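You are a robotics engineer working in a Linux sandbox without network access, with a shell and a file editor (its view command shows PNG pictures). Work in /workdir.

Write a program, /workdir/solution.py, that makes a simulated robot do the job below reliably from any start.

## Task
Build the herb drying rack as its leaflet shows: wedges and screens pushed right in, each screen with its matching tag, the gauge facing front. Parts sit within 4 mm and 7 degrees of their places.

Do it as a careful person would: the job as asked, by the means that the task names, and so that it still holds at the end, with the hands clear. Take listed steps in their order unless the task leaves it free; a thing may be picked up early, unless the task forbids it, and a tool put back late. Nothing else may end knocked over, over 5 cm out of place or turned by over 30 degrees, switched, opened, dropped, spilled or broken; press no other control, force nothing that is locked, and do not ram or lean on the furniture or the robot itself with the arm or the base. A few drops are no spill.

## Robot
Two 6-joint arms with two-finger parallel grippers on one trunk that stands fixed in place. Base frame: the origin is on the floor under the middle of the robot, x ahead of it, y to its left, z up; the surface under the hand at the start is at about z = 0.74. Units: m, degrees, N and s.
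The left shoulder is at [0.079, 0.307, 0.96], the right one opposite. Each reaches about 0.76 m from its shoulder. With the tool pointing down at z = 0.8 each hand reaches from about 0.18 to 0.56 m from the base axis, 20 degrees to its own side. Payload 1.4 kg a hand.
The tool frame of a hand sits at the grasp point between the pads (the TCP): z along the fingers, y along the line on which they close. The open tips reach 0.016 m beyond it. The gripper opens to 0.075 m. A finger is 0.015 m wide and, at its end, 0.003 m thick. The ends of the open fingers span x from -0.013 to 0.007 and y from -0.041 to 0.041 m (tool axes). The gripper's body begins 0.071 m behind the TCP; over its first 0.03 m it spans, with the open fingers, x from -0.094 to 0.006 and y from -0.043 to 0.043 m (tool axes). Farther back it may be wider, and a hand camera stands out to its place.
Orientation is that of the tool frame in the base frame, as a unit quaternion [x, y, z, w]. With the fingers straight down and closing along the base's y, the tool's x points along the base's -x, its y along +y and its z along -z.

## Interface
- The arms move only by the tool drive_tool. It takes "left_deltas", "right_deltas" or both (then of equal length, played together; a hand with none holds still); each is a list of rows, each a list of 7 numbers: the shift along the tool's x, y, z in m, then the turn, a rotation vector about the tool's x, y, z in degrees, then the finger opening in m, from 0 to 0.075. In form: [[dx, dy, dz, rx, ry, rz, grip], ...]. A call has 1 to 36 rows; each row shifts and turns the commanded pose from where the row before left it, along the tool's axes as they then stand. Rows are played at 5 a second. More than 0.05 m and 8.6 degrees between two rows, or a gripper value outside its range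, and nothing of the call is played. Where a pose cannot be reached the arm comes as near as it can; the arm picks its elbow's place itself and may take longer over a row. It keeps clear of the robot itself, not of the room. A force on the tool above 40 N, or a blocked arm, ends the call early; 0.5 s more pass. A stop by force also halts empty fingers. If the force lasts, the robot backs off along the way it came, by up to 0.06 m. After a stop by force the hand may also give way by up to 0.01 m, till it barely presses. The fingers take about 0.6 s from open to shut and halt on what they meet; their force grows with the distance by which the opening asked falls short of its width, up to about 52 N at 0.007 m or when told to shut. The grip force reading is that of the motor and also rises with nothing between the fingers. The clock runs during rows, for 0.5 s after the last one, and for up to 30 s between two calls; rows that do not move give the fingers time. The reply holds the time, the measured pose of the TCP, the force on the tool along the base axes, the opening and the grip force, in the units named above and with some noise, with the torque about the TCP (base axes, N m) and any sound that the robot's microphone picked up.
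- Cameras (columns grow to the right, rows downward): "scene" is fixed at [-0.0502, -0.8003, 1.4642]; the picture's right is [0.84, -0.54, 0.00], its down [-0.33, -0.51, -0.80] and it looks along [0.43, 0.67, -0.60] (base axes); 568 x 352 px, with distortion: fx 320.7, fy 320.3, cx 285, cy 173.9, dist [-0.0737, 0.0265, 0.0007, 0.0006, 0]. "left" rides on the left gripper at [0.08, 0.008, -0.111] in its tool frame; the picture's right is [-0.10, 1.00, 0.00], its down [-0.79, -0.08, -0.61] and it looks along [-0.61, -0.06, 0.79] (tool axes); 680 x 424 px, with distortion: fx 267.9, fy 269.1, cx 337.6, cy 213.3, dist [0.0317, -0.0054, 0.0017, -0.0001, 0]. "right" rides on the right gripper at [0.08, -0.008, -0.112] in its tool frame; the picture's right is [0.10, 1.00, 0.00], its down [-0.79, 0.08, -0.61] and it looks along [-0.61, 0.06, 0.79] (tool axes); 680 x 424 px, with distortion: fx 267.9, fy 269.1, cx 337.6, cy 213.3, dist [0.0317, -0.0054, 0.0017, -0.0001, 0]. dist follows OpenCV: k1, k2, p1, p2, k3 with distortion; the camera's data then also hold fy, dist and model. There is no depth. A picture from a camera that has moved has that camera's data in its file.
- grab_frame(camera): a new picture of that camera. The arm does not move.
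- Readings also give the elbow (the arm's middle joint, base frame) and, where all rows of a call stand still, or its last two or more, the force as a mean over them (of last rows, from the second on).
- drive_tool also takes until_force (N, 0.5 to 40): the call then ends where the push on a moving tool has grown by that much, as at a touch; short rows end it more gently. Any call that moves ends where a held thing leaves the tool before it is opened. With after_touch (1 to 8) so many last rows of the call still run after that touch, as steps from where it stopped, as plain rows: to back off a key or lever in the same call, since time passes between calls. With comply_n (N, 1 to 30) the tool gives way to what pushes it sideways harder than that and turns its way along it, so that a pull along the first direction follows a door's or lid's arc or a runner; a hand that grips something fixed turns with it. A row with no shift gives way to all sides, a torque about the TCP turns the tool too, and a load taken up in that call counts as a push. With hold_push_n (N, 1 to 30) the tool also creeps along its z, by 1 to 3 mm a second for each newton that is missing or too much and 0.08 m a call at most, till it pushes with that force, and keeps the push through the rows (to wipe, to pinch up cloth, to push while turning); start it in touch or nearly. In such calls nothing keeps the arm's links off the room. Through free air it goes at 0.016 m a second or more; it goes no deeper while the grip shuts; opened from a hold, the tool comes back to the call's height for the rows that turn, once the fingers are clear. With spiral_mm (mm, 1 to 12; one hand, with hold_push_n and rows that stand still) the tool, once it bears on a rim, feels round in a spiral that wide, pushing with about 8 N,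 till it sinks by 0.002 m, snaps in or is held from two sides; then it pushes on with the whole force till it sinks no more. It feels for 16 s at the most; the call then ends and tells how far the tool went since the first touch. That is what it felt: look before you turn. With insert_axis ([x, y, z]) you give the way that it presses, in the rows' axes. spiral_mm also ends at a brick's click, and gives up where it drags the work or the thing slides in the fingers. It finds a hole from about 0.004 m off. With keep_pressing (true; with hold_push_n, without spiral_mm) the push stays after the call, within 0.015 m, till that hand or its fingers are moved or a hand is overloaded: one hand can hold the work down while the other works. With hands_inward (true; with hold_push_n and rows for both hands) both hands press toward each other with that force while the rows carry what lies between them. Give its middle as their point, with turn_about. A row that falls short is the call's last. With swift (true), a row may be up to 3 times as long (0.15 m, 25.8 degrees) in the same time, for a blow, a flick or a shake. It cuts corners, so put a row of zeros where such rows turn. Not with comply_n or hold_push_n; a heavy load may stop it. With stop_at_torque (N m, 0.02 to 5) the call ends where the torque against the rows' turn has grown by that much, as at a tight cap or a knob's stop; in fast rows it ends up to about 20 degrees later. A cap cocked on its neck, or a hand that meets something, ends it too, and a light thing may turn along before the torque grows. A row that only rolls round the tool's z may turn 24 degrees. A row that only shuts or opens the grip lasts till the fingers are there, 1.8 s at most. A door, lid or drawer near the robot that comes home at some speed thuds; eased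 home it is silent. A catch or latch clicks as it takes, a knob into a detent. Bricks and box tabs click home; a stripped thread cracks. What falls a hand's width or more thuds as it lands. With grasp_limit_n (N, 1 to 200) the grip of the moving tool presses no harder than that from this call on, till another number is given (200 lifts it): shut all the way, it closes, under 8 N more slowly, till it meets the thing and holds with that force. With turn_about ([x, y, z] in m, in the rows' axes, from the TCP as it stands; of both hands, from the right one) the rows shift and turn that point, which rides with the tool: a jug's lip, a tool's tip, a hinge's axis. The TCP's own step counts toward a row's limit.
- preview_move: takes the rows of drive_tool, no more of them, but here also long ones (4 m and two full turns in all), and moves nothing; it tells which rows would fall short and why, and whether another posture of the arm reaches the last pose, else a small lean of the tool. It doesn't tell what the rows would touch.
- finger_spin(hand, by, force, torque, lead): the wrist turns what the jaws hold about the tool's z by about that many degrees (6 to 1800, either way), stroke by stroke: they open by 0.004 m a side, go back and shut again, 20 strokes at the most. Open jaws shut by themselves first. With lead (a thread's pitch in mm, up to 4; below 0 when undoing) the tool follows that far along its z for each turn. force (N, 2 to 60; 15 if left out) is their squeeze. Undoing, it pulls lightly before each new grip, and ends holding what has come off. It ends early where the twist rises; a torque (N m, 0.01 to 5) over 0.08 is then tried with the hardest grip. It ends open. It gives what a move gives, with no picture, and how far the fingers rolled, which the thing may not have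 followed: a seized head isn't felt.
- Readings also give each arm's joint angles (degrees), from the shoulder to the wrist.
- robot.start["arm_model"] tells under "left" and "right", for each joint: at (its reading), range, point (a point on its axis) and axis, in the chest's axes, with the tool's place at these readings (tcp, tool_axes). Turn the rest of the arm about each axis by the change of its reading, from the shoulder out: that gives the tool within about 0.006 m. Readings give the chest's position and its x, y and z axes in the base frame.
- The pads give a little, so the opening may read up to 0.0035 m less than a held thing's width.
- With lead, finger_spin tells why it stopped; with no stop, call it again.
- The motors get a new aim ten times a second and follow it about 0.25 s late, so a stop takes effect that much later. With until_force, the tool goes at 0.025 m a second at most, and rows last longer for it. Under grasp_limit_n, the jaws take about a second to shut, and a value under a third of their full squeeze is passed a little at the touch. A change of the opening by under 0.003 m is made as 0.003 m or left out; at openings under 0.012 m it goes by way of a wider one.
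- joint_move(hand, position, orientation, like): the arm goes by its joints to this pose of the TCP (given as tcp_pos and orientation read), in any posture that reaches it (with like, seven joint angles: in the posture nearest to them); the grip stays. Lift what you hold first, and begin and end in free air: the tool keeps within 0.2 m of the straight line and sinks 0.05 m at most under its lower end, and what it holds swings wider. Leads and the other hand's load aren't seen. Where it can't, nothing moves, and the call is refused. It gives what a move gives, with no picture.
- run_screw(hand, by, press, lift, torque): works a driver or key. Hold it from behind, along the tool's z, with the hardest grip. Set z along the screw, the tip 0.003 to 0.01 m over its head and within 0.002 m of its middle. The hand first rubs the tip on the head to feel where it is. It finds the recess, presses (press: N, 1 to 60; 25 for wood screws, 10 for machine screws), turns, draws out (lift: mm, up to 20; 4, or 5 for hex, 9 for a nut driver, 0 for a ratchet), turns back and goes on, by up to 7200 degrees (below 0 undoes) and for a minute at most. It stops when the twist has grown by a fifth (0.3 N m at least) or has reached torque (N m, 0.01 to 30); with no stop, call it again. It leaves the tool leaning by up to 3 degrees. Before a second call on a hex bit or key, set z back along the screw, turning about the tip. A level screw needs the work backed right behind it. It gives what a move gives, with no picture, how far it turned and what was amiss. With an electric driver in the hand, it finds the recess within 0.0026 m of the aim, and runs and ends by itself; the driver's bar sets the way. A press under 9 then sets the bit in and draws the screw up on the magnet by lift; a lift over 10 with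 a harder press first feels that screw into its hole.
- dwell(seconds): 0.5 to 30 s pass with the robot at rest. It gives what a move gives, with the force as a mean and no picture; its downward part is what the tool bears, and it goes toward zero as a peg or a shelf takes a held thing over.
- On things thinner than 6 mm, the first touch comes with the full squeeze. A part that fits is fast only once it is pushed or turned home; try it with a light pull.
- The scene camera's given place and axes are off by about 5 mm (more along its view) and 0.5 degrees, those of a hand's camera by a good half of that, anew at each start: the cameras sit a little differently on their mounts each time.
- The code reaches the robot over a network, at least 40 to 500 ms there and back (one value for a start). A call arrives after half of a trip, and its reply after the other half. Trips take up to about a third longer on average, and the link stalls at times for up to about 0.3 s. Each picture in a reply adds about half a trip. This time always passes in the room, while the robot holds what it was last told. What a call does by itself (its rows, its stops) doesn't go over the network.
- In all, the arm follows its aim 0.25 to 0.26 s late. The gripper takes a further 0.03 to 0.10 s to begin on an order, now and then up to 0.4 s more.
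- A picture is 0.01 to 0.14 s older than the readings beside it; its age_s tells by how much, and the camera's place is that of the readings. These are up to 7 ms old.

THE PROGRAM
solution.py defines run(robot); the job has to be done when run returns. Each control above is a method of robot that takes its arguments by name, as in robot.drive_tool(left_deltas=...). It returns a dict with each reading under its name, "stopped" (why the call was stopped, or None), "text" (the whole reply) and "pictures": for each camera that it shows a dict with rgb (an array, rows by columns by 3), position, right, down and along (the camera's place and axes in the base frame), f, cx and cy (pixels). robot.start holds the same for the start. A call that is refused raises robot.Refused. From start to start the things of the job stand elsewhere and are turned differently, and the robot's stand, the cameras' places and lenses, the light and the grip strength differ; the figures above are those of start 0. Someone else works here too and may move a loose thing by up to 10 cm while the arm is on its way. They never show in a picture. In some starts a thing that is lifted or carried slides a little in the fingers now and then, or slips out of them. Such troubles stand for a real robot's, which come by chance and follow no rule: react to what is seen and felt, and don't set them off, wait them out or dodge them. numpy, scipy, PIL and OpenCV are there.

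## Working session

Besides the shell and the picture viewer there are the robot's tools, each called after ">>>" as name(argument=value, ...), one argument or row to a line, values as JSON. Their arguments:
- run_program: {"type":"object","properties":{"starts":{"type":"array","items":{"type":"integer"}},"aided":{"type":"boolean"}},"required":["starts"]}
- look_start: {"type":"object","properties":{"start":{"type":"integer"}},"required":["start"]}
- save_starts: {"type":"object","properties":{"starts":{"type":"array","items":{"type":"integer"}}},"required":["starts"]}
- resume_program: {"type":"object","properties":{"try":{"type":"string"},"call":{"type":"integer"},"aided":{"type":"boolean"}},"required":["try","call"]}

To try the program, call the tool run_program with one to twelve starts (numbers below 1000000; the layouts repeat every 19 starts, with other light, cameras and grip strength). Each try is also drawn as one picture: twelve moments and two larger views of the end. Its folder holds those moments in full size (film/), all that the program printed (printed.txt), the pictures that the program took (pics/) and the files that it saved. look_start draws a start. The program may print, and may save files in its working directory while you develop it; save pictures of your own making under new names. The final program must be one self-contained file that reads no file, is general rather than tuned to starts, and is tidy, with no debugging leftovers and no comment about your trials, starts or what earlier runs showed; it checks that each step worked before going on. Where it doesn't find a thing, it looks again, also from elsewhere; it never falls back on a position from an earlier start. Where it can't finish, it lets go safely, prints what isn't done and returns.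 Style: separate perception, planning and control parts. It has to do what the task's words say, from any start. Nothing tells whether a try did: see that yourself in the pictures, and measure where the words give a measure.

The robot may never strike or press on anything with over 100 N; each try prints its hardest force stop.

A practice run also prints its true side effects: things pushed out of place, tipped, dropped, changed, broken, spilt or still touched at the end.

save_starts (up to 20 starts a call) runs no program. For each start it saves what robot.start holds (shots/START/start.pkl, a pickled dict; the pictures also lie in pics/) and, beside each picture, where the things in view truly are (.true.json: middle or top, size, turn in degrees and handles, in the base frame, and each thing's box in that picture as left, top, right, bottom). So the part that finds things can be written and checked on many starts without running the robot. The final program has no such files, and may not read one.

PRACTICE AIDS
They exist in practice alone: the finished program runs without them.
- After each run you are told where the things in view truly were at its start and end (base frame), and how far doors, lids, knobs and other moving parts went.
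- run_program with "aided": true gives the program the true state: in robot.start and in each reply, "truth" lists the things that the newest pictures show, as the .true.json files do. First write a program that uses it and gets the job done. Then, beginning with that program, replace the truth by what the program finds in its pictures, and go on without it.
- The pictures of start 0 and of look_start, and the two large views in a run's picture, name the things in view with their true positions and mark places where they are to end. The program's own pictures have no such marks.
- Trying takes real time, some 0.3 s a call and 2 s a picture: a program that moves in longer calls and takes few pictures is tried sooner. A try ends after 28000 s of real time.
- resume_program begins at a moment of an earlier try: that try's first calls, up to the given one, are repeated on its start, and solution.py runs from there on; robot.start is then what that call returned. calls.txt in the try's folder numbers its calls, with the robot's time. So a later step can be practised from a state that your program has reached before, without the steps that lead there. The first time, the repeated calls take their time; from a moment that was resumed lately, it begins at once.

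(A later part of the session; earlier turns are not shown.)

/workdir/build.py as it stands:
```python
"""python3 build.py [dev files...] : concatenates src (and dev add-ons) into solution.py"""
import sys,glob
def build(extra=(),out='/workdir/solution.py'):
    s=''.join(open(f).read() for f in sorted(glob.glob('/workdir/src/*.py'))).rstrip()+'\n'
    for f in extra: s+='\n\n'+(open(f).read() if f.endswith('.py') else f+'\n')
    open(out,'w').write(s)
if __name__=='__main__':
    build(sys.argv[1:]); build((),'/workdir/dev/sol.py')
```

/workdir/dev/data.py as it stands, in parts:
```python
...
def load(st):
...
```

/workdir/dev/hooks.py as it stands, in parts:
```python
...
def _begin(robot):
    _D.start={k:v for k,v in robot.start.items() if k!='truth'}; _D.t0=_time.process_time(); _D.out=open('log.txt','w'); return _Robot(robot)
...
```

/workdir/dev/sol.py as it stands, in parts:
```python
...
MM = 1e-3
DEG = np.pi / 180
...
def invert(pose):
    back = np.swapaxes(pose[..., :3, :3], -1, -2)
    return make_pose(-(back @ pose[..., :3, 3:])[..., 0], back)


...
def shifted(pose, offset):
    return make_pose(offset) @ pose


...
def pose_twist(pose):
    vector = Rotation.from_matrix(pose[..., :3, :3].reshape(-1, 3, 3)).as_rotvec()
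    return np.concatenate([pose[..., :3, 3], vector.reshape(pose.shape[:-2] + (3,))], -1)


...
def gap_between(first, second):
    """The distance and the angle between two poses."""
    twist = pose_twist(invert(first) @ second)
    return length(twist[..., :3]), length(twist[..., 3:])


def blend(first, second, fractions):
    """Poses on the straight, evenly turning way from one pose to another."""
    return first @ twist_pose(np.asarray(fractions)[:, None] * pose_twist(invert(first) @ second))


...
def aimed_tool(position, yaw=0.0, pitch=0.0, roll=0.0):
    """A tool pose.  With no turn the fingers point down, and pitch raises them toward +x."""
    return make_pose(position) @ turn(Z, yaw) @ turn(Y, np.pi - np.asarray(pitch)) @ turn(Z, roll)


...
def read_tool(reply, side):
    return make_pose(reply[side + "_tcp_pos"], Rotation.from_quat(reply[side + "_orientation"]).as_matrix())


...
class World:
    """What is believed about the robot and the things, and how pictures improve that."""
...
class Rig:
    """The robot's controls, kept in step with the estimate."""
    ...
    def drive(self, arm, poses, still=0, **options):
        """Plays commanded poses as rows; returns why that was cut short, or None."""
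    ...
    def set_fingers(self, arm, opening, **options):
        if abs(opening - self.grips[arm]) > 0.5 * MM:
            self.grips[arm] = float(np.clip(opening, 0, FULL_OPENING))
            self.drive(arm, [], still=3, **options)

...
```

```bash
cd /workdir && cat src/60_control.py src/70_scout.py dev/hooks.py dev/run_survey.py dev/sh.py dev/data.py; cat tab.txt | head -80
```

```text
# ==================================================================================================
# Control
# ==================================================================================================

ROWS_PER_CALL = 36
FASTEST_ROW = 35 * MM
FASTEST_LOADED_ROW = 20 * MM
LARGEST_ROW_TURN = 7 * DEG


class Setback(Exception):
    """A step did not go as planned; it may be tried again."""


def commanded_pose(arm, joints):
    """The pose, in the robot's frame, that is read at these joint angles."""
    return ARM_ROOTS[arm.side] @ tool_pose(joints)


def paced(poses, gaps, fastest):
    """Thins closely spaced poses to rows, which are the shorter the less clearance there is."""
    shifts, angles = gap_between(poses[:-1], poses[1:])
    travelled = np.cumsum(shifts + 0.1 * angles)
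    near = np.array([gaps[max(0, i - 8):i + 10].min() for i in range(len(shifts))])
    steps = np.clip(np.minimum(0.8 * near, 6 * MM + 0.6 * np.minimum(travelled, travelled[-1] - travelled)), 4 * MM, fastest)
    shares = np.maximum((shifts + 0.1 * angles) / steps, angles / LARGEST_ROW_TURN)
    rows, filled = [], 0.0
    for pose, share in zip(poses, shares):
        if filled + share > 1 and filled > 0:
            rows.append(pose)
            filled = 0.0
        filled += share
    return [*rows, poses[-1]]


class Rig:
    """The robot's controls, kept in step with the estimate."""

    def __init__(self, robot, world):
        self.robot, self.world = robot, world
        self.commands = {arm: read_tool(robot.start, arm.side) for arm in world.arms}
        self.grips = {arm: FULL_OPENING for arm in world.arms}
        self.reply = robot.start

    def _take(self, reply):
        self.reply = reply
        for arm in self.world.arms:
            if arm.side + "_tcp_pos" in reply:
                self.world.estimate.arm_moved(arm, read_joints(reply, arm.side))
                arm.opening = max(reply[arm.side + "_grip_width"], 0.0)

    def force(self, arm):
        """The force on a tool, in the board's axes."""
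        return self.world.robot.pose[:3, :3] @ self.reply[arm.side + "_force"]

    def drive(self, arm, poses, still=0, **options):
        """Plays commanded poses as rows; returns why that was cut short, or None."""
        poses = [self.commands[arm], *poses]
        poses = np.array(poses + poses[-1:] * still)
        twists = pose_twist(invert(poses[:-1]) @ poses[1:]) / (1, 1, 1, DEG, DEG, DEG)
        rows = [[*twist, self.grips[arm]] for twist in twists.round(6).tolist()]
        for first in range(0, len(rows), ROWS_PER_CALL):
            self._take(self.robot.drive_tool(**{arm.side + "_deltas": rows[first:first + ROWS_PER_CALL]}, **options))
            if self.reply["stopped"]:
                self.commands[arm] = commanded_pose(arm, arm.joints)
                return self.reply["stopped"]
        self.commands[arm] = poses[-1]
        return None

    def set_fingers(self, arm, opening, **options):
        if abs(opening - self.grips[arm]) > 0.5 * MM:
            self.grips[arm] = float(np.clip(opening, 0, FULL_OPENING))
            self.drive(arm, [], still=3, **options)

    def try_travel(self, arm, goal):
        """Goes to a posture if there is a free way to it as things stand."""
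        path = plan_path(self.world, arm, goal, arm.opening)
        if path is not None:
            fastest = FASTEST_LOADED_ROW if self.world.load_of(arm) else FASTEST_ROW
            stopped = self.drive(arm, paced(commanded_pose(arm, path[0]), path[1], fastest), still=1)
            if stopped:
                raise Setback(f"the {arm.side} arm was stopped on its way: {stopped}")
        return path is not None

    def park(self, arm, postures):
        """Takes an arm out of the way of some postures of the other one."""
        postures = np.vstack([postures, self.world.other_arm(arm).joints])
        if not any(self.try_travel(arm, goal) for goal in parking_postures(self.world, arm, postures)[:4]):
            raise Setback(f"the {arm.side} arm can't make way")

    def travel(self, arm, goal, later=()):
        """Goes to a posture; the other arm makes way for it, and for postures to be taken later."""
        postures, other = np.vstack([goal, *later]), self.world.other_arm(arm)
        crowded = Space(self.world, arm).apart(postures) < TRAVEL_CLEARANCE
        if crowded or not self.try_travel(arm, goal):
            self.park(other, postures)
            if not self.try_travel(arm, goal):
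                raise Setback(f"there is no free way for the {arm.side} arm")

    def picture(self, arm):
        return self.world.picture(arm, self.robot.grab_frame(camera=arm.side)["pictures"][arm.side]["rgb"])


# ==================================================================================================
# Task: looking round
# ==================================================================================================

# Poses for the first pictures, in the robot's frame: y of the left and of the right hand, and pitch.
LOOKOUTS = ((0.14, -0.2, 12), (0.05, -0.28, 20), (0.22, -0.1, 5), (0.1, -0.24, 28))
SURELY_THERE, LIKELY_THERE, HARDLY_THERE = 0.85, 0.6, 0.3
SCAN_HEIGHT = 110 * MM
CLOSE_HEIGHT = 80 * MM


class Scout:
    """Moves the hand cameras to find things and to measure them."""

    def __init__(self, rig):
        self.rig, self.world = rig, rig.world

    def look(self, arm):
        picture = self.rig.picture(arm)
        picture.matched = self.world.fuse(picture)
        return picture

    def take_view(self, spaces, foci, distances, worth, lowest=0.0, shunned=()):
        """Moves a camera to the best view that can be reached, and returns its arm."""
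        for _ in range(3):
            for arm, joints in ranked_views(self.world, spaces, foci, distances, worth, lowest, shunned)[:3]:
                if self.rig.try_travel(arm, joints):
                    return arm
            distances, shunned = (distances[0], 1.3 * distances[1]), shunned[1:]
        raise Setback("there is no place to look from")

    def both_spaces(self):
        return {arm: Space(self.world, arm) for arm in self.world.arms if self.world.load_of(arm) is None}

    def find_board(self):
        """Looks at the board from high up, till both cameras agree with one place for it."""
        world = self.world
        for *sideways, pitch in LOOKOUTS:
            world.forget()
            goals = [solve_joints(invert(ARM_ROOTS[arm.side]) @ aimed_tool((0.3, y, 1.05), 0.0, pitch * DEG))
                     for arm, y in zip(world.arms, sideways)]
            for arm, goal in [*zip(world.arms, goals)] * 2:
                if length(goal - arm.joints) > 3 * DEG:
                    self.rig.try_travel(arm, goal)
            pictures = [self.look(arm) for arm in world.arms]
            if all(p.matched and p.fits[world.board].edges > 0.55 and p.fits[world.base].edges > 0.45 for p in pictures):
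                return pictures
        raise Setback("the work board was not found")

    def scan(self, near=None, reach=0.15):
        """Pictures that together show the work area, or the reach around a point, from above."""
        world = self.world
        grid = area_grid(20 * MM)
        points = np.column_stack([grid, Ground(world, None).under(grid) + 5 * MM])
        needs = np.where(near_board(world, grid), 1.0, 0.3) if near is None else 1.0 * (length(grid - near[:2]) < reach)
        whole, pictures = needs.sum(), []
        while len(pictures) < 2 or (len(pictures) < 9 and needs.sum() > 0.25 * whole):
            foci = points[world.rng.choice(len(points), 200, p=needs ** 2 / (needs ** 2).sum())]
            arm = self.take_view(self.both_spaces(), foci, (0.26, 0.36), covering_worth(points, needs), SCAN_HEIGHT)
            pictures.append(self.look(arm))
            needs = needs * (1 - 0.8 * sharpness(Sight(world, arm), arm.camera.pose, points))
        return [picture for picture in pictures if picture.matched]

    def view_of(self, part, shunned=(), arms=None):
        """Moves a camera to where it can best measure a part that lies somewhere; returns its arm."""
        world = self.world
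        question = point_rows(transform(part.pose, box_corners(part.shape.bounds))) @ part.jacobian(world.estimate.size)
        worth = measuring_worth(world, [part, world.board, world.base], question)
        spaces = {arm: space for arm, space in self.both_spaces().items() if arms is None or arm in arms}
        return self.take_view(spaces, part.centre, np.array([0.15, 0.2]) + part.shape.radius / 2, worth, CLOSE_HEIGHT, shunned)

    def examine(self, part, pose, pictures):
        """Looks closely where a part is supposed to lie, and takes it as known if it is seen there."""
        close = []
        while len(close) < 4:
            self.world.estimate.reset(part, None, pose, LYING_ASKEW)
            part.known = True
            arm = self.view_of(part, [picture.pose[:3, 3] for picture in close])
            part.known = False
            close.append(self.look(arm))
            fit = best_place(self.world, part, close, pictures, part.centre)
            pose, enough = part.pose, len(close) >= 1 + part.shape.small
            if fit.edges < HARDLY_THERE or (enough and fit.score > SURELY_THERE):
                break
        part.known = fit.edges > HARDLY_THERE and fit.score > LIKELY_THERE
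        return part.known

    def find(self, part, pictures, near=None, reach=0.15):
        """Tries the likeliest places for a part that some pictures suggest."""
        part.known = False
        places = lying_places(self.world, part, pictures, near, reach) if pictures else []
        return any(self.examine(part, pose, pictures) for pose, _, _ in distinct_places(places, 2, 50 * MM))

    def search(self, part):
        """Looks for a part that isn't where it was thought to be, in ever wider circles."""
        near, part.known = part.centre if part.known else None, False
        for arm in self.world.arms:
            self.rig.rise(arm)
        self.world.searching = True
        try:
            for reach in (0.13, 0.25, None, None) if near is not None else (None, None, None):
                centre = near if reach else None
                if self.find(part, self.scan(centre, reach), centre, reach):
                    return
        finally:
            self.world.searching = False
        raise Setback(f"the {part.name} was not found")

    def survey(self):
        """Finds the board and as many of the parts as show up."""
        world = self.world
        pictures = self.find_board()
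        for name, poses in HOLDER_POSES.items():
            parts = [part for part in world.parts if part.name == name]
            for part, pose in zip(parts, poses) if len(parts) == len(poses) else ():
                world.estimate.reset(part, None, pose, IN_HOLDER)
                part.known = True
        pictures += self.scan()
        for _ in range(3):
            missing = [part for part in world.parts if not part.known]
            missing.sort(key=lambda part: -np.prod(np.ptp(part.shape.corners, axis=0)))
            if all([self.find(part, pictures) for part in missing]):
                break
            pictures = self.scan()
        world.searching = False


# ---- dev hooks ----
import time as _time, pickle as _pickle, os as _os, sys as _sys, traceback as _tb, functools as _ft
np.set_printoptions(precision=1,suppress=True,linewidth=220)
class _D: depth=0; n=0; calls=0; t0=_time.process_time(); truth={}; robot=None; world=None; prof={}; save=True; raw=[]; out=_sys.stdout
def _log(*a): print('%5.0f c%-4d'%(_time.process_time()-_D.t0,_D.calls)+' '*_D.depth,*a,flush=True,file=_D.out)
def _short(v):
    if isinstance(v,Body): return v.name
    if isinstance(v,Arm): return v.side
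    if isinstance(v,Seat): return '['+v.name+']'
    if isinstance(v,np.ndarray) and v.shape==(4,4): return _ps(v)
    if isinstance(v,(bool,np.bool_,str,type(None),int)): return str(v)
    if isinstance(v,float): return '%.4f'%v
    return '.'
def _ps(T):
    e=Rotation.from_matrix(T[:3,:3]).as_euler('ZYX',degrees=True); return '(%.1f %.1f %.1f|%.1f %.1f %.1f)'%(*(T[:3,3]/MM),*e)
def _trace(owner,*names,quiet=False):
    for name in names:
        f=getattr(owner,name) if owner else globals()[name]
        def g(*a,_f=f,_n=name,**k):
            if not quiet: _log(_n,' '.join(s for s in map(_short,[*a,*k.values()]) if s!='.')); _D.depth+=1
            t=_time.process_time()
            try:
                r=_f(*a,**k)
                if not quiet and _short(r) not in('.','None'): _log('->',_short(r))
                return r
            except Setback as e:
                if not getattr(e,'told',0): _log('!! Setback',e); e.told=1
                raise
            finally:
                if not quiet: _D.depth-=1
                p=_D.prof.setdefault(_n,[0,0]); p[0]+=1; p[1]+=_time.process_time()-t
        setattr(owner,name,g) if owner else globals().__setitem__(name,g)
def _overlay(world,pic,name,sc=1.5):
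    im=(255*np.clip(pic.light,0,1)**(0.75/2.2)).astype(np.uint8)[:,:,::-1]
    im=cv2.resize(im,None,fx=sc,fy=sc,interpolation=cv2.INTER_CUBIC); sight=Sight(world,pic.arm)
    for b in world.bodies:
        if b.known:
            e=sight.visible(pic.pose,b,b.shape.edges); uv=pic.lens.pixels(transform(invert(pic.pose)@b.pose,e.points))
            f=pic.fits.get(b); col=(255,255,0) if f is None or f.score>=GOOD_FIT else (0,0,255)
            for p in (uv+.5)*sc-.5: cv2.circle(im,(int(round(p[0]*8)),int(round(p[1]*8))),5,col,-1,cv2.LINE_AA,3)
    im=np.ascontiguousarray(im[::-1,::-1]); cv2.putText(im,name,(5,18),0,0.6,(0,255,255),2); cv2.imwrite('o_'+name+'.jpg',im,[1,88])
_fuse=World.fuse
def _fuse2(self,pic,bodies=None):
    r=_fuse(self,pic); _D.n+=1
    _log('pic',_D.n,pic.arm.side,'OK' if r else 'UNMATCHED',' '.join('%s %.2f/%.1f/%d'%(b.name[:3]+b.name.split()[-1][0],f.edges,f.colour,f.extent) for b,f in pic.fits.items() if f.extent>(0 if f.score<GOOD_FIT or isinstance(b.parent,Arm) or bodies else 400) and (bodies is None or b in bodies)))
    if _D.save: _overlay(self,pic,'%03d'%_D.n)
    return r
World.fuse=_fuse2
class _Robot:
    def __init__(s,r): s.r=r; s.start=r.start; s.Refused=r.Refused
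    def __getattr__(s,n):
        def f(**k):
            rep=getattr(s.r,n)(**k); _D.calls+=1
            for t in rep.get('truth') or []:
                if isinstance(t,dict): _D.truth.setdefault((t['name'],_D.calls),[]).append(t)
            if rep.get('stopped'): _log('STOPPED',rep['stopped'])
            return rep
        return f
def _report(world):
    R=invert(world.robot.pose); _log('board',_ps(R))
    for b in world.bodies[1:]:
        c=max([k[1] for k in _D.truth if k[0].split()[-1]==b.name.split()[-1] and k[0].split()[0] in b.name+' humidity' or k[0]=='wedge key'==b.name+' key'],default=None)
        ts=[t for k,v in _D.truth.items() if k[1]==c and (k[0]==b.name or b.name in k[0]) for t in v]
        p=place_of(R,b.centre); t=min(ts,key=lambda t:length(p-t['centre'])) if ts else None
        _log('  %-17s'%b.name,b.known,_ps(b.pose),'' if t is None else 'truth c%d d=%s yaw %.0f (est %.0f) tilt %s'%(c,(p-t['centre'])/MM,t['yaw'],Rotation.from_matrix((R@b.pose)[:3,:3]).as_euler('ZYX',degrees=True)[0]-90,t['tilt']))
def _profile(): _log({k:(v[0],round(v[1])) for k,v in _D.prof.items()})
def _checkpoint(rig,name):
    w=rig.world; e=w.estimate
    d=dict(values=e.values(),cov=e.covariance,calls=_D.calls,n=_D.n,parents=[e.frames.index(f.parent) if f.parent in e.frames else None for f in e.frames],
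      known=[b.known for b in w.bodies],seats=[None if p.seat is None else w.seats.index(p.seat) for p in w.parts],
      arms=[(a.joints,a.heading_drift,a.opening,rig.commands[a],rig.grips[a]) for a in w.arms],start=_D.start)
    _pickle.dump(d,open('ck_%s_c%d.pkl'%(name.replace(' ','_'),_D.calls),'wb'))
def _restore(path,robot=None):
    d=_pickle.load(open(path,'rb')); _D.start=d['start']; w=World(d['start']); e=w.estimate
    for f,v,p in zip(e.frames,d['values'],d['parents']): f.value=v; f.parent=None if p is None else e.frames[p]
    e.covariance=d['cov']; _D.calls=d['calls']; _D.n=d['n']
    for b,k in zip(w.bodies,d['known']): b.known=k
    for p,s in zip(w.parts,d['seats']):
        if s is not None: p.seat=w.seats[s]; w.seats[s].part=p
    class R: start=d['start']
    rig=Rig(R,w); rig.robot=robot
    for a,(j,h,o,c,g) in zip(w.arms,d['arms']): a.joints,a.heading_drift,a.opening=j,h,o; rig.commands[a]=c; rig.grips[a]=g
    return rig
def _begin(robot):
    _D.start={k:v for k,v in robot.start.items() if k!='truth'}; _D.t0=_time.process_time(); _D.out=open('log.txt','w'); return _Robot(robot)
_trace(Scout,'find_board','scan','examine','find')
_trace(Rig,'park')
_trace(None,'lying_places','ranked_views','plan_path',quiet=True); _trace(World,'fuse','picture',quiet=True)
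def run(robot):
    robot=_begin(robot); world=World(robot.start); rig=Rig(robot,world)
    try:
        Scout(rig).survey()
    except Exception: _tb.print_exc(file=_sys.stdout)
    _checkpoint(rig,'survey'); _report(world); _profile()
"""sh.py run cols scale n1 n2 ... : sheet of overlays -> v/a.png"""
import sys,cv2,numpy as np,glob
run=glob.glob('/workdir/runs/'+sys.argv[1]+'*')[0]; cols=int(sys.argv[2]); sc=float(sys.argv[3])
ims=[cv2.resize(cv2.imread(f'{run}/o_{int(n):03d}.jpg'),None,fx=sc,fy=sc,interpolation=cv2.INTER_AREA) for n in sys.argv[4:]]
while len(ims)%cols: ims.append(ims[0]*0)
cv2.imwrite('/workdir/v/a.png',np.vstack([np.hstack(ims[i:i+cols]) for i in range(0,len(ims),cols)]))
import pickle,glob,time,sys,numpy as np
import sol as S; from sol import *
exec(open('/workdir/dev/hooks.py').read().split("_trace(Scout")[0]); _D.save=False; World.fuse=_fuse
def load(st):
    run=sorted(glob.glob(f'/workdir/runs/*_start{st}/recs.pkl'))[-1]; d=pickle.load(open(run,'rb'))
    rig=_restore(glob.glob(run.replace('recs.pkl','ck_survey*'))[0]); w=rig.world; pics=[]
    for r in d['recs']:
        arm=w.arms[SIDES.index(r['side'])]; p=Picture(r['rgb'],w.lenses[arm],arm,r['free']); p.pose=r['pose']; p.tag=r['tag']; p.matched=r['matched']; pics.append(p)
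    b=[t for t in d['truth'] if t['name']=='teal work board'][0]
    fr=[t for t in d['truth'] if t['name']=='side frame']; v=np.mean([t['centre'] for t in fr],0)-b['centre']
    B=make_pose([*b['centre'][:2],0.752])@turn(Z,np.arctan2(v[1],v[0])-np.arctan2(365,90))
    for t in d['truth']: t['c']=place_of(invert(B),np.array(t['centre'])); t['byaw']=t['yaw']-b['yaw']
    return w,pics,d['truth']
ps=_ps; D=_D; restore=_restore
== 0 board [0.452, -0.122, 0.757] -95.0 [0.74, 0.774] L [0.2974, 0.401, 0.9899] R [0.3073, -0.2471, 0.9927] [0.001, 1.0, 0.001, -0.002] chest [-0.0, 0.0, 0.96] [1.0, -0.0002, 0.0]
   calendula screen   [0.081 0.205] 0.76 yaw 0.0 tilt 0 [0.752, 0.768] 
   calendula tag      [-0.116  0.395] 0.771 yaw 0.0 tilt 0 [0.757, 0.785] 
   chamomile screen   [ 0.082 -0.206] 0.76 yaw 0.0 tilt 0 [0.752, 0.768] 
   chamomile tag      [-0.046  0.396] 0.771 yaw 0.0 tilt 0 [0.757, 0.785] 
   humidity gauge     [ 0.081 -0.395] 0.788 yaw 0.0 tilt 0 [0.757, 0.819] [0.044, 0.014, 0.062]
   lavender screen    [-0.078  0.205] 0.76 yaw 0.0 tilt 0 [0.752, 0.768] 
   lavender tag       [-0.046  0.333] 0.771 yaw 0.0 tilt 0 [0.757, 0.785] 
   nettle screen      [-0.077 -0.206] 0.76 yaw 0.0 tilt 0 [0.752, 0.768] 
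   nettle tag         [-0.115  0.333] 0.771 yaw 0.0 tilt 0 [0.757, 0.785] 
   rack base          [ 0.075 -0.   ] 0.765 yaw 0.0 tilt 0 [0.752, 0.778] 
   side frame         [0.089 0.391] 0.872 yaw 0.0 tilt 0 [0.756, 0.987] 
   side frame         [0.089 0.339] 0.872 yaw -180.0 tilt 0 [0.756, 0.987] 
   top bar            [ 0.051 -0.33 ] 0.76 yaw 90.0 tilt 0 [0.752, 0.768] [0.196, 0.048, 0.016]
   wedge key          [-0.012 -0.454] 0.752 yaw -148.0 tilt 0 [0.74, 0.764] [0.037, 0.014, 0.024]
   wedge key          [-0.163 -0.373] 0.764 yaw 122.0 tilt 0 [0.752, 0.776] [0.037, 0.014, 0.024]
== 1 board [0.406, -0.108, 0.757] -90.0 [0.74, 0.774] L [0.2681, 0.0551, 0.993] R [0.3344, -0.2096, 0.9925] [0.001, 1.0, 0.002, 0.0] chest [-0.0, -0.0001, 0.9601] [1.0, 0.0, 0.0]
   calendula screen   [0.082 0.205] 0.76 yaw 0.0 tilt 0 [0.752, 0.768] 
   calendula tag      [-0.116  0.396] 0.771 yaw 0.0 tilt 0 [0.757, 0.785] 
   chamomile screen   [ 0.082 -0.205] 0.76 yaw 0.0 tilt 0 [0.752, 0.768] 
   chamomile tag      [-0.046  0.396] 0.771 yaw 0.0 tilt 0 [0.757, 0.785] 
   humidity gauge     [ 0.08  -0.395] 0.788 yaw 0.0 tilt 0 [0.757, 0.819] [0.044, 0.014, 0.062]
   lavender screen    [-0.078  0.205] 0.76 yaw 0.0 tilt 0 [0.752, 0.768] 
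   lavender tag       [-0.045  0.334] 0.771 yaw 0.0 tilt 0 [0.757, 0.785] 
   nettle screen      [-0.078 -0.205] 0.76 yaw 0.0 tilt 0 [0.752, 0.768] 
   nettle tag         [-0.115  0.334] 0.771 yaw 0.0 tilt 0 [0.757, 0.785] 
   rack base          [0.075 0.   ] 0.765 yaw 0.0 tilt 0 [0.752, 0.778] 
   side frame         [0.089 0.391] 0.872 yaw 0.0 tilt 0 [0.756, 0.987] 
   side frame         [0.09  0.339] 0.872 yaw -180.0 tilt 0 [0.756, 0.987] 
   top bar            [-0.008 -0.42 ] 0.76 yaw -153.0 tilt 0 [0.752, 0.768] [0.196, 0.048, 0.016]
   wedge key          [-0.189 -0.346] 0.747 yaw 58.0 tilt 90 [0.74, 0.754] [0.037, 0.014, 0.024]
   wedge key          [-0.127 -0.425] 0.764 yaw 157.0 tilt 0 [0.752, 0.776] [0.037, 0.014, 0.024]
== 2 board [0.435, -0.058, 0.757] -85.0 [0.74, 0.774] L [0.2589, 0.0895, 0.9924] R [0.2857, -0.1725, 0.9927] [0.001, 1.0, 0.002, 0.0] chest [0.0001, 0.0, 0.96] [1.0, -0.0001, 0.0]
   calendula screen   [0.081 0.206] 0.76 yaw 0.0 tilt 0 [0.752, 0.768] 
   calendula tag      [-0.118  0.396] 0.771 yaw 0.0 tilt 0 [0.757, 0.785] 
   chamomile screen   [ 0.084 -0.204] 0.76 yaw 0.0 tilt 0 [0.752, 0.768] 
   chamomile tag      [-0.048  0.397] 0.771 yaw 0.0 tilt 0 [0.757, 0.785] 
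   humidity gauge     [ 0.083 -0.394] 0.788 yaw 0.0 tilt 0 [0.757, 0.819] [0.044, 0.014, 0.062]
   lavender screen    [-0.079  0.205] 0.76 yaw 0.0 tilt 0 [0.752, 0.768] 
   lavender tag       [-0.047  0.334] 0.771 yaw 0.0 tilt 0 [0.757, 0.785] 
   nettle screen      [-0.076 -0.205] 0.76 yaw 0.0 tilt 0 [0.752, 0.768] 
   nettle tag         [-0.117  0.333] 0.771 yaw 0.0 tilt 0 [0.757, 0.785] 
   rack base          [0.075 0.001] 0.765 yaw 0.0 tilt 0 [0.752, 0.778] 
   side frame         [0.087 0.392] 0.872 yaw 0.0 tilt 0 [0.756, 0.987] 
   side frame         [0.088 0.34 ] 0.872 yaw -180.0 tilt 0 [0.756, 0.987] 
   top bar            [ 0.053 -0.329] 0.76 yaw 90.0 tilt 0 [0.752, 0.768] [0.196, 0.048, 0.016]
   wedge key          [-0.167 -0.316] 0.764 yaw 136.0 tilt 0 [0.752, 0.776] [0.037, 0.014, 0.024]
   wedge key          [-0.068 -0.401] 0.764 yaw 91.0 tilt 0 [0.752, 0.776] [0.037, 0.014, 0.024]
== 3 board [0.495, -0.036, 0.757] -90.0 [0.74, 0.774] L [0.2529, 0.1047, 1.0195] R [0.2711, -0.4488, 1.0274] [0.001, 1.0, -0.007, -0.001] chest [-0.0, 0.0001, 0.9601] [1.0, -0.0003, 0.0]
   calendula screen   [0.082 0.205] 0.76 yaw 0.0 tilt 0 [0.752, 0.768] 
   calendula tag      [-0.116  0.396] 0.771 yaw 0.0 tilt 0 [0.757, 0.785] 
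   chamomile screen   [ 0.083 -0.205] 0.76 yaw 0.0 tilt 0 [0.752, 0.768] 
   chamomile tag      [-0.046  0.396] 0.771 yaw 0.0 tilt 0 [0.757, 0.785] 
   humidity gauge     [ 0.082 -0.395] 0.788 yaw 0.0 tilt 0 [0.757, 0.819] [0.044, 0.014, 0.062]
   lavender screen    [-0.078  0.205] 0.76 yaw 0.0 tilt 0 [0.752, 0.768] 
   lavender tag       [-0.046  0.334] 0.771 yaw 0.0 tilt 0 [0.757, 0.785] 
   nettle screen      [-0.076 -0.148] 0.76 yaw 89.0 tilt 0 [0.752, 0.768] 
   nettle tag         [-0.116  0.334] 0.771 yaw 0.0 tilt 0 [0.757, 0.785] 
   plantain salve tin [-0.072 -0.631] 0.749 yaw 0.0 tilt 0 [0.74, 0.758] 
   side frame         [0.089 0.391] 0.872 yaw 0.0 tilt 0 [0.756, 0.987] 
   side frame         [0.089 0.339] 0.872 yaw -180.0 tilt 0 [0.756, 0.987] 
   top bar            [ 0.051 -0.33 ] 0.76 yaw 90.0 tilt 0 [0.752, 0.768] [0.196, 0.048, 0.016]
   wedge key          [-0.021 -0.031] 0.764 yaw 171.0 tilt 0 [0.752, 0.776] [0.037, 0.014, 0.024]
   wedge key          [-0.021 -0.416] 0.764 yaw 121.0 tilt 0 [0.752, 0.776] [0.037, 0.014, 0.024]
```

```bash
cd /workdir && python3 - <<'E'
import re
t=open('tab.txt').read().split('== ')[1:]
for blk in t:
    L=blk.strip().split('\n'); print(L[0][:48])
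    for l in L[1:]:
        if any(k in l for k in('wedge','bar','gauge')) or ('screen' in l and 'yaw 0.0' not in l) or (not any(k in l for k in ('screen','tag','frame','base'))):
            if 'gauge' in l and '0.788 yaw 0.0' in l: continue
            if 'bar' in l and 'yaw 90.0' in l: continue
            print('   ',re.sub(r'\s+',' ',l.split('] [')[0][:75]))
E
ls start0/pics; ls runs | head -50
```

```text
0 board [0.452, -0.122, 0.757] -95.0 [0.74, 0.77
     wedge key [-0.012 -0.454] 0.752 yaw -148.0 tilt 0 [0.74, 0.764
     wedge key [-0.163 -0.373] 0.764 yaw 122.0 tilt 0 [0.752, 0.776
1 board [0.406, -0.108, 0.757] -90.0 [0.74, 0.77
     top bar [-0.008 -0.42 ] 0.76 yaw -153.0 tilt 0 [0.752, 0.768
     wedge key [-0.189 -0.346] 0.747 yaw 58.0 tilt 90 [0.74, 0.754
     wedge key [-0.127 -0.425] 0.764 yaw 157.0 tilt 0 [0.752, 0.776
2 board [0.435, -0.058, 0.757] -85.0 [0.74, 0.77
     wedge key [-0.167 -0.316] 0.764 yaw 136.0 tilt 0 [0.752, 0.776
     wedge key [-0.068 -0.401] 0.764 yaw 91.0 tilt 0 [0.752, 0.776
3 board [0.495, -0.036, 0.757] -90.0 [0.74, 0.77
     nettle screen [-0.076 -0.148] 0.76 yaw 89.0 tilt 0 [0.752, 0.768] 
     plantain salve tin [-0.072 -0.631] 0.749 yaw 0.0 tilt 0 [0.74, 0.758] 
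     wedge key [-0.021 -0.031] 0.764 yaw 171.0 tilt 0 [0.752, 0.776
     wedge key [-0.021 -0.416] 0.764 yaw 121.0 tilt 0 [0.752, 0.776
000_left.json
000_left.png
000_right.json
000_right.png
000_scene.json
000_scene.png
002_start0
003_start0
004_start0
005_start0
006_start12
006_start2
006_start6
007_start0
008_start1
008_start11
008_start15
008_start16
008_start3
008_start4
008_start5
008_start7
008_start8
008_start9
```

View /workdir/start0/pics/000_scene.png

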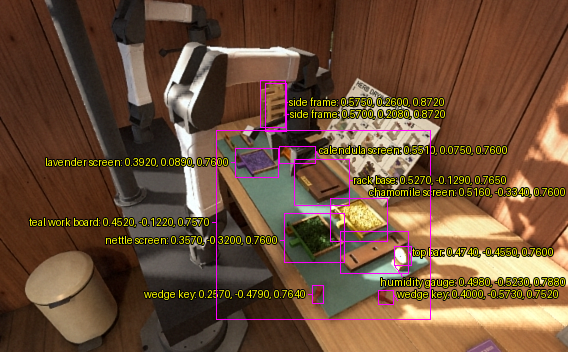

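```bash
cd /workdir && cat tab.py; python3 tab.py | cut -c1-150 | head -120; cat dev/r1.py; python3 -c "
import json;d=json.load(open('shots/0/pics/000_scene.true.json'));print(json.dumps(d)[:1500])"
```

```text
import json,pickle,numpy as np
nom={}
for i in range(19):
    T={}
    for c in ['scene','left','right']:
        for t in json.load(open(f'shots/{i}/pics/000_{c}.true.json'))['things']:
            T[(t['name'],tuple(t['centre']))]=t
    bs=[t for t in T.values() if t['name']=='teal work board']
    if bs: b=bs[0]
    else:
        b=dict([t for t in T.values() if t['name']=='side frame' and t['yaw']<0][0]); a=np.radians(b['yaw']+90)
        b['centre']=list(np.round(np.array(b['centre'])-0.089*np.array([np.cos(a),np.sin(a),0])-0.391*np.array([-np.sin(a),np.cos(a),0]),3))
    d=pickle.load(open(f'shots/{i}/start.pkl','rb'))
    a=np.radians(b['yaw']+90); R=np.array([[np.cos(a),np.sin(a)],[-np.sin(a),np.cos(a)]])
    print('==',i,bool(bs),'board',[float(x) for x in b['centre']],b['yaw'],'L',d['left_tcp_pos'],'R',d['right_tcp_pos'],len(T))
    for t in sorted(T.values(),key=lambda t:t['name']):
        if t['name'] in('teal work board','plantain salve tin','wrapped soap'): continue
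        p=R@(np.array(t['centre'][:2])-b['centre'][:2])
        yaw=(t['yaw']-b['yaw']+180)%360-180
        key=(t['name'],abs(yaw)>90 and t['name']=='side frame')
        if i==0: nom[key]=(p,yaw)
        if t['name']=='wedge key' or key not in nom or np.linalg.norm(nom[key][0]-p)>0.005 or abs(nom[key][1]-yaw)>1:
            print('   %-18s'%t['name'],np.round(p,3),t['centre'],'yaw',yaw,'tilt',t['tilt'],t['foot_top_z'])
== 0 True board [0.452, -0.122, 0.757] -95.0 L [0.2974, 0.401, 0.9899] R [0.3073, -0.2471, 0.9927] 16
   wedge key          [-0.012 -0.454] [0.4, -0.573, 0.752] yaw -148.0 tilt 0 [0.74, 0.764]
   wedge key          [-0.163 -0.373] [0.257, -0.479, 0.764] yaw 122.0 tilt 0 [0.752, 0.776]
== 1 True board [0.406, -0.108, 0.757] -90.0 L [0.2681, 0.0551, 0.993] R [0.3344, -0.2096, 0.9925] 16
   top bar            [-0.008 -0.42 ] [0.398, -0.528, 0.76] yaw -153.0 tilt 0 [0.752, 0.768]
   wedge key          [-0.189 -0.346] [0.217, -0.454, 0.747] yaw 58.0 tilt 90 [0.74, 0.754]
   wedge key          [-0.127 -0.425] [0.279, -0.533, 0.764] yaw 157.0 tilt 0 [0.752, 0.776]
== 2 True board [0.435, -0.058, 0.757] -85.0 L [0.2589, 0.0895, 0.9924] R [0.2857, -0.1725, 0.9927] 16
   wedge key          [-0.167 -0.316] [0.296, -0.387, 0.764] yaw 136.0 tilt 0 [0.752, 0.776]
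   wedge key          [-0.068 -0.401] [0.402, -0.463, 0.764] yaw 91.0 tilt 0 [0.752, 0.776]
== 3 True board [0.495, -0.036, 0.757] -90.0 L [0.2529, 0.1047, 1.0195] R [0.2711, -0.4488, 1.0274] 16
   nettle screen      [-0.076 -0.148] [0.419, -0.184, 0.76] yaw 89.0 tilt 0 [0.752, 0.768]
   wedge key          [-0.021 -0.031] [0.474, -0.067, 0.764] yaw 171.0 tilt 0 [0.752, 0.776]
   wedge key          [-0.021 -0.416] [0.474, -0.452, 0.764] yaw 121.0 tilt 0 [0.752, 0.776]
== 4 False board [0.472, 0.011, 0.872] -92.0 L [0.2362, 0.4913, 1.0283] R [0.2829, -0.431, 0.9899] 16
   humidity gauge     [ 0.081 -0.308] [0.542, -0.3, 0.783] yaw 78.0 tilt 0 [0.752, 0.814]
   lavender screen    [-0.095  0.198] [0.384, 0.212, 0.76] yaw -27.0 tilt 0 [0.752, 0.768]
   top bar            [-0.099 -0.411] [0.359, -0.396, 0.76] yaw -80.0 tilt 0 [0.752, 0.768]
   wedge key          [-0.132 -0.05 ] [0.338, -0.034, 0.764] yaw 156.0 tilt 0 [0.752, 0.776]
   wedge key          [ 0.122 -0.459] [0.578, -0.452, 0.747] yaw 100.0 tilt 90 [0.74, 0.754]
== 5 False board [0.509, -0.094, 0.872] -92.0 L [0.2871, 0.425, 0.9926] R [0.2294, -0.4947, 0.9919] 14
   humidity gauge     [ 0.076 -0.395] [0.571, -0.491, 0.788] yaw 0.0 tilt 0 [0.757, 0.819]
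   wedge key          [-0.16 -0.35] [0.337, -0.438, 0.764] yaw -120.0 tilt 0 [0.752, 0.776]
   wedge key          [-0.111 -0.466] [0.382, -0.556, 0.747] yaw -103.0 tilt 90 [0.74, 0.754]
== 6 True board [0.437, -0.032, 0.757] -90.0 L [0.2412, 0.1271, 1.0335] R [0.2629, -0.0733, 0.9925] 16
   wedge key          [-0.155 -0.019] [0.282, -0.051, 0.764] yaw -87.0 tilt 0 [0.752, 0.776]
   wedge key          [-0.074 -0.427] [0.363, -0.459, 0.764] yaw 85.0 tilt 0 [0.752, 0.776]
== 7 True board [0.428, -0.138, 0.757] -91.0 L [0.2718, 0.0368, 0.9942] R [0.3288, -0.2177, 0.9924] 16
   humidity gauge     [-0.086 -0.445] [0.334, -0.581, 0.758] yaw 78.0 tilt 63 [0.724, 0.791]
   nettle screen      [-0.089 -0.206] [0.335, -0.342, 0.76] yaw -74.0 tilt 0 [0.752, 0.768]
   wedge key          [-0.095 -0.075] [0.332, -0.211, 0.764] yaw 109.0 tilt 0 [0.752, 0.776]
   wedge key          [ 0.12  -0.391] [0.541, -0.531, 0.764] yaw -62.0 tilt 0 [0.752, 0.776]
== 8 False board [0.481, -0.069, 0.872] -95.0 L [0.2828, 0.432, 0.9906] R [0.2358, -0.4894, 0.9942] 15
   humidity gauge     [ 0.084 -0.439] [0.526, -0.514, 0.771] yaw -6.0 tilt 0 [0.74, 0.802]
   top bar            [ 0.046 -0.329] [0.498, -0.401, 0.76] yaw 90.0 tilt 0 [0.752, 0.768]
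   wedge key          [-0.144 -0.391] [0.303, -0.446, 0.764] yaw -135.0 tilt 0 [0.752, 0.776]
   wedge key          [ 0.184 -0.358] [0.633, -0.442, 0.747] yaw 5.0 tilt 90 [0.74, 0.754]
== 9 True board [0.481, -0.048, 0.757] -96.0 L [0.2764, 0.4413, 0.9908] R [0.2897, -0.1658, 0.9925] 16
   humidity gauge     [ 0.075 -0.42 ] [0.512, -0.474, 0.783] yaw -16.0 tilt 0 [0.752, 0.814]
   wedge key          [-0.068 -0.39 ] [0.373, -0.429, 0.764] yaw -76.0 tilt 0 [0.752, 0.776]
   wedge key          [-0.118 -0.443] [0.317, -0.476, 0.759] yaw -170.0 tilt 26 [0.74, 0.778]
== 10 False board [0.405, 0.048, 0.872] -88.0 L [0.2429, 0.4834, 0.9911] R [0.2765, -0.4403, 1.0153] 16
   chamomile screen   [ 0.099 -0.194] [0.511, -0.142, 0.76] yaw 179.0 tilt 0 [0.752, 0.768]
   wedge key          [-0.123 -0.427] [0.297, -0.383, 0.764] yaw -109.0 tilt 0 [0.752, 0.776]
   wedge key          [ 0.114 -0.392] [0.533, -0.34, 0.764] yaw -8.0 tilt 0 [0.752, 0.776]
== 11 True board [0.452, -0.074, 0.757] -87.0 L [0.3041, 0.1352, 0.9927] R [0.2485, -0.1096, 1.0243] 16
   calendula screen   [0.099 0.218] [0.539, 0.149, 0.76] yaw 13.0 tilt 0 [0.752, 0.768]
   humidity gauge     [ 0.086 -0.427] [0.56, -0.496, 0.783] yaw 25.0 tilt 0 [0.752, 0.814]
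   wedge key          [-0.103 -0.007] [0.349, -0.086, 0.764] yaw -129.0 tilt 0 [0.752, 0.776]
   wedge key          [ 0.008 -0.443] [0.483, -0.516, 0.747] yaw -89.0 tilt 90 [0.74, 0.754]
== 12 True board [0.381, -0.126, 0.757] -95.0 L [0.2728, -0.0019, 0.9935] R [0.3006, -0.2552, 1.0135] 16
   wedge key          [-0.154 -0.342] [0.198, -0.453, 0.764] yaw 176.0 tilt 0 [0.752, 0.776]
   wedge key          [-0.115 -0.434] [0.229, -0.548, 0.764] yaw 179.0 tilt 0 [0.752, 0.776]
== 13 True board [0.473, -0.136, 0.757] -94.0 L [0.2706, 0.0397, 0.9932] R [0.3018, -0.2546, 0.9926] 16
   top bar            [-0.035 -0.396] [0.41, -0.529, 0.76] yaw -9.0 tilt 0 [0.752, 0.768]
   wedge key          [-0.137 -0.314] [0.314, -0.44, 0.764] yaw -6.0 tilt 0 [0.752, 0.776]
   wedge key          [ 0.071 -0.318] [0.522, -0.458, 0.764] yaw 19.0 tilt 0 [0.752, 0.776]
== 14 True board [0.445, 0.069, 0.757] -89.0 L [0.2856, 0.173, 0.9925] R [0.2872, -0.4267, 0.9907] 16
   top bar            [-0.045 -0.424] [0.407, -0.356, 0.76] yaw -174.0 tilt 0 [0.752, 0.768]
   wedge key          [ 0.071 -0.319] [0.522, -0.249, 0.764] yaw -174.0 tilt 0 [0.752, 0.776]
   wedge key          [ 0.031 -0.419] [0.483, -0.349, 0.764] yaw -63.0 tilt 0 [0.752, 0.776]
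== 15 True board [0.402, -0.023, 0.757] -90.0 L [0.298, 0.1482, 1.0257] R [0.2958, -0.1556, 0.9925] 15
   top bar            [-0.045 -0.433] [0.357, -0.456, 0.76] yaw 8.0 tilt 7 [0.74, 0.779]
   wedge key          [-0.138 -0.404] [0.264, -0.427, 0.764] yaw -99.0 tilt 0 [0.752, 0.776]
== 16 True board [0.399, -0.049, 0.757] -84.0 L [0.2674, 0.0566, 0.9931] R [0.2752, -0.1888, 1.0287] 16
   chamomile screen   [ 0.088 -0.196] [0.507, -0.235, 0.76] yaw 85.0 tilt 0 [0.752, 0.768]
   nettle screen      [-0.089 -0.21 ] [0.332, -0.267, 0.76] yaw -95.0 tilt 0 [0.752, 0.768]
   wedge key          [ 0.012 -0.408] [0.454, -0.453, 0.764] yaw 132.0 tilt 0 [0.752, 0.776]
   wedge key          [-0.035 -0.387] [0.405, -0.438, 0.764] yaw -150.0 tilt 0 [0.752, 0.776]
== 17 True board [0.484, -0.04, 0.757] -97.0 L [0.275, 0.4435, 0.9917] R [0.3331, -0.2105, 0.9924] 16
   calendula screen   [0.098 0.214] [0.607, 0.161, 0.76] yaw 85.0 tilt 0 [0.752, 0.768]
   humidity gauge     [ 0.089 -0.426] [0.52, -0.474, 0.783] yaw -50.0 tilt 0 [0.752, 0.814]
   lavender screen    [-0.098  0.173] [0.408, 0.144, 0.76] yaw -71.0 tilt 0 [0.752, 0.768]
   wedge key          [ 0.016 -0.398] [0.451, -0.437, 0.764] yaw 31.0 tilt 0 [0.752, 0.776]
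   wedge key          [ 0.158 -0.4  ] [0.592, -0.456, 0.764] yaw -64.0 tilt 0 [0.752, 0.776]
== 18 True board [0.414, 0.0, 0.757] -96.0 L [0.3, 0.1457, 0.9927] R [0.2676, -0.0513, 0.9925] 16
   wedge key          [-0.117 -0.075] [0.29, -0.062, 0.764] yaw 152.0 tilt 0 [0.752, 0.776]
   wedge key          [-0.128 -0.367] [0.248, -0.352, 0.764] yaw -142.0 tilt 0 [0.752, 0.776]
from lib0 import *
np.set_printoptions(precision=0,suppress=True,linewidth=220)
BO=[(0.452,-0.122,-5),(0.406,-0.108,0),(0.435,-0.058,5),(0.495,-0.036,0),(0.472,0.011,-2),(0.509,-0.094,-2),(0.437,-0.032,0),(0.428,-0.138,-1),(0.481,-0.069,-5),(0.481,-0.048,-6),(0.405,0.048,2),(0.452,-0.074,3),(0.381,-0.126,-5),(0.473,-0.136,-4),(0.445,0.069,1),(0.402,-0.023,0),(0.399,-0.049,6),(0.484,-0.04,-7),(0.414,0,-6),(0.52,-0.14,-7),(0.52,0.07,7),(0.52,-0.14,7),(0.37,0.07,7),(0.37,-0.14,-7)]
TB=np.array([T_of(Rz(np.radians(a)),[x,y,0.752]) for x,y,a in BO])
def show(name,h,Ts):
    m=np.min([ik2(h,TB@T)[1] for T in Ts],0); print('%-28s'%name,h[0],' '.join('%3d'%min(x,99) if x>0 else '  .' for x in m))
if __name__=='__main__':
  print(' '*30,' '.join('%3d'%i for i in range(len(BO))))
  for th in(30,40,50,60,75):
    show('frame pick %d'%th,'left',[tool([0.048,0.365,z],0,th) for z in(0.19,0.23)])
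    show('frame R place %d'%th,'left',[tool([0.033,-0.072,z],0,th) for z in(0.19,0.23)])
  for th in(35,45,55):
    for h in('left','right'):
        show('screen place %d'%th,h,[tool([x,0,z],0,th) for z in(0.056,0.175) for x in(-0.11,0.0)])
  for th in(25,35,45,55):
    show('tag pick %d'%th,'left',[tool([x,y,z],0,th) for z in(0.03,0.06) for x in(-0.12,-0.05) for y in(0.334,0.396)])
    show('tag place %d'%th,'left',[tool([0.005,0.044,z],0,th) for z in(0.075,0.21)])
    show('screen pick %d'%th,'left',[tool([x,0.205,z],0,th) for z in(0.012,0.06) for x in(-0.135,0.025)])
    show('screen pick %d'%th,'right',[tool([x,-0.205,z],0,th) for z in(0.012,0.06) for x in(-0.135,0.025)])
  for th in(35,45,55,65):
    show('wedge %d'%th,'right',[tool([0.07,y,0.245],0,th) for y in(-0.05,0.05)])
    show('gauge %d'%th,'right',[tool([0.07,0,z],0,th) for z in(0.25,0.28)])
  print('bar across width: best margin over hands, tilt, flip, offset')
  for tmax in(20,35,45,60):
    best=np.full(len(BO),-99.)
    for h in('left','right'):
      for yaw in(90,-90):
        for th in np.arange(-tmax,tmax+1,5):
          for y in(-0.05,-0.025,0,0.025,0.05):
            best=np.maximum(best,np.min([ik2(h,TB@tool([0.075,y,z],yaw,th))[1] for z in(0.215,0.255)],0))
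    print('%-30s'%tmax,' '.join('%3d'%min(x,99) if x>0 else '  .' for x in best))
  for h in('left','right'):
    for roll in(90,-90):
      for yaw in(-30,0,30):
        show('bar flat yaw %d roll %d'%(yaw,roll),h,[tool([0.06,0,z],yaw,90,roll) for z in(0.212,0.255)])
{"time_s": 0.0, "things": [{"name": "side frame", "centre": [0.575, 0.26, 0.872], "size": [0.022, 0.1, 0.231], "yaw": -95.0, "tilt": 0, "foot_top_z": [0.756, 0.987], "box": [260, 80, 285, 127]}, {"name": "side frame", "centre": [0.57, 0.208, 0.872], "size": [0.022, 0.1, 0.231], "yaw": 85.0, "tilt": 0, "foot_top_z": [0.756, 0.987], "box": [265, 83, 286, 131]}, {"name": "top bar", "centre": [0.474, -0.455, 0.76], "size": [0.196, 0.048, 0.016], "yaw": -5.0, "tilt": 0, "foot_top_z": [0.752, 0.768], "box": [340, 231, 408, 273]}, {"name": "wedge key", "centre": [0.4, -0.573, 0.752], "size": [0.037, 0.014, 0.024], "yaw": 117.0, "tilt": 0, "foot_top_z": [0.74, 0.764], "box": [378, 290, 393, 304]}, {"name": "wedge key", "centre": [0.257, -0.479, 0.764], "size": [0.037, 0.014, 0.024], "yaw": 27.0, "tilt": 0, "foot_top_z": [0.752, 0.776], "box": [312, 285, 323, 303]}, {"name": "humidity gauge", "centre": [0.498, -0.523, 0.788], "size": [0.044, 0.014, 0.062], "yaw": -95.0, "tilt": 0, "foot_top_z": [0.757, 0.819], "box": [394, 246, 411, 265]}, {"name": "nettle screen", "centre": [0.357, -0.32, 0.76], "size": [0.152, 0.136, 0.016], "yaw": -95.0, "tilt": 0, "foot_top_z": [0.752, 0.768], "handles": [[0.302, -0.315, 0.76]], "box": [284, 213, 344, 262]}, {"name": "nettle tag", "centre": [0.366, 0.22, 0.771], "size": [0.036, 0.004, 0.028], "yaw": -95.0, "tilt": 0, "foot_top_z": [0.757, 0.785]}, {"name": "calendula screen", "centre": [0.551, 0.075, 0.76], "size": [0.152, 0.136, 0.016], "yaw": -9
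```

```bash
cd /workdir && cat > dev/run_exp1.py <<'E'
def run(robot):
    import os
    print(os.path.exists('/workdir/runs/007_start0/ck_survey_c59.pkl'), os.getcwd())
    robot=_begin(robot); world=World(robot.start); rig=Rig(robot,world); arm=world.arms[1]
    np.set_printoptions(precision=2,suppress=True,linewidth=220)
    def err(goal):
        m=read_tool(rig.reply,'right'); return np.r_[(m[:3,3]-goal[:3,3])/MM, pose_twist(invert(goal)@m)[3:]/DEG]
    def go(goal,step=0.02,still=1,**o):
        n=int(max(gap_between(rig.commands[arm],goal)[0]/step,gap_between(rig.commands[arm],goal)[1]/(7*DEG)))+1
        return rig.drive(arm,list(blend(rig.commands[arm],goal,np.arange(1,n+1)/n)),still=still,**o)
    try:
        for goal in (aimed_tool((0.42,-0.13,0.95),20*DEG,40*DEG),aimed_tool((0.55,-0.13,1.0),30*DEG,60*DEG),aimed_tool((0.33,-0.13,0.82),0,20*DEG)):
            go(goal); print('arrive',err(goal),rig.reply['right_force'])
            rig.drive(arm,[],still=3); print(' wait ',err(goal),rig.reply['right_force'])
            for k in range(5):
                m=read_tool(rig.reply,'right'); go(goal@invert(m)@rig.commands[arm]); print(' servo',err(goal),rig.reply['right_force'])
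            for ax in range(3):
                base=rig.commands[arm]; out=[]
                for d in (0.5,1,1.5,2,3,2,1.5,1,0.5,0):
                    go(shifted(base,np.eye(3)[ax]*d*MM)); out.append(err(goal)[:3])
                print(' axis',ax); print(np.array(out).T)
        print(rig.reply['text'])
        rig.set_fingers(arm,0.0); print(rig.reply['text'])
        p=aimed_tool((0.33,-0.13,0.79),0,20*DEG); go(p)
        r=go(shifted(p,-0.04*Z),step=0.003,until_force=4); print(r,rig.reply['text'])
        base=rig.commands[arm]
        for d in (0,1,2,3,4,6,8,10,12,8,4,0,-4):
            r=go(shifted(base,-d*MM*Z),still=3); print(d,r,err(base),rig.reply['right_force'])
            if r: break
        r=rig.drive(arm,[],still=8,hold_push_n=15); print(r,rig.reply['text'],err(base))
        r=rig.drive(arm,[],still=3); print(r,rig.reply['text'],err(base))
        r=rig.drive(arm,[],still=8,hold_push_n=15,spiral_mm=3); print(r,rig.reply['text'],err(base))
        r=rig.drive(arm,[],still=3); print(r,rig.reply['text'],err(base))
    except Exception: _tb.print_exc(file=_sys.stdout)
E
python3 build.py dev/hooks.py dev/run_exp1.py
```

```text
(no output)
```

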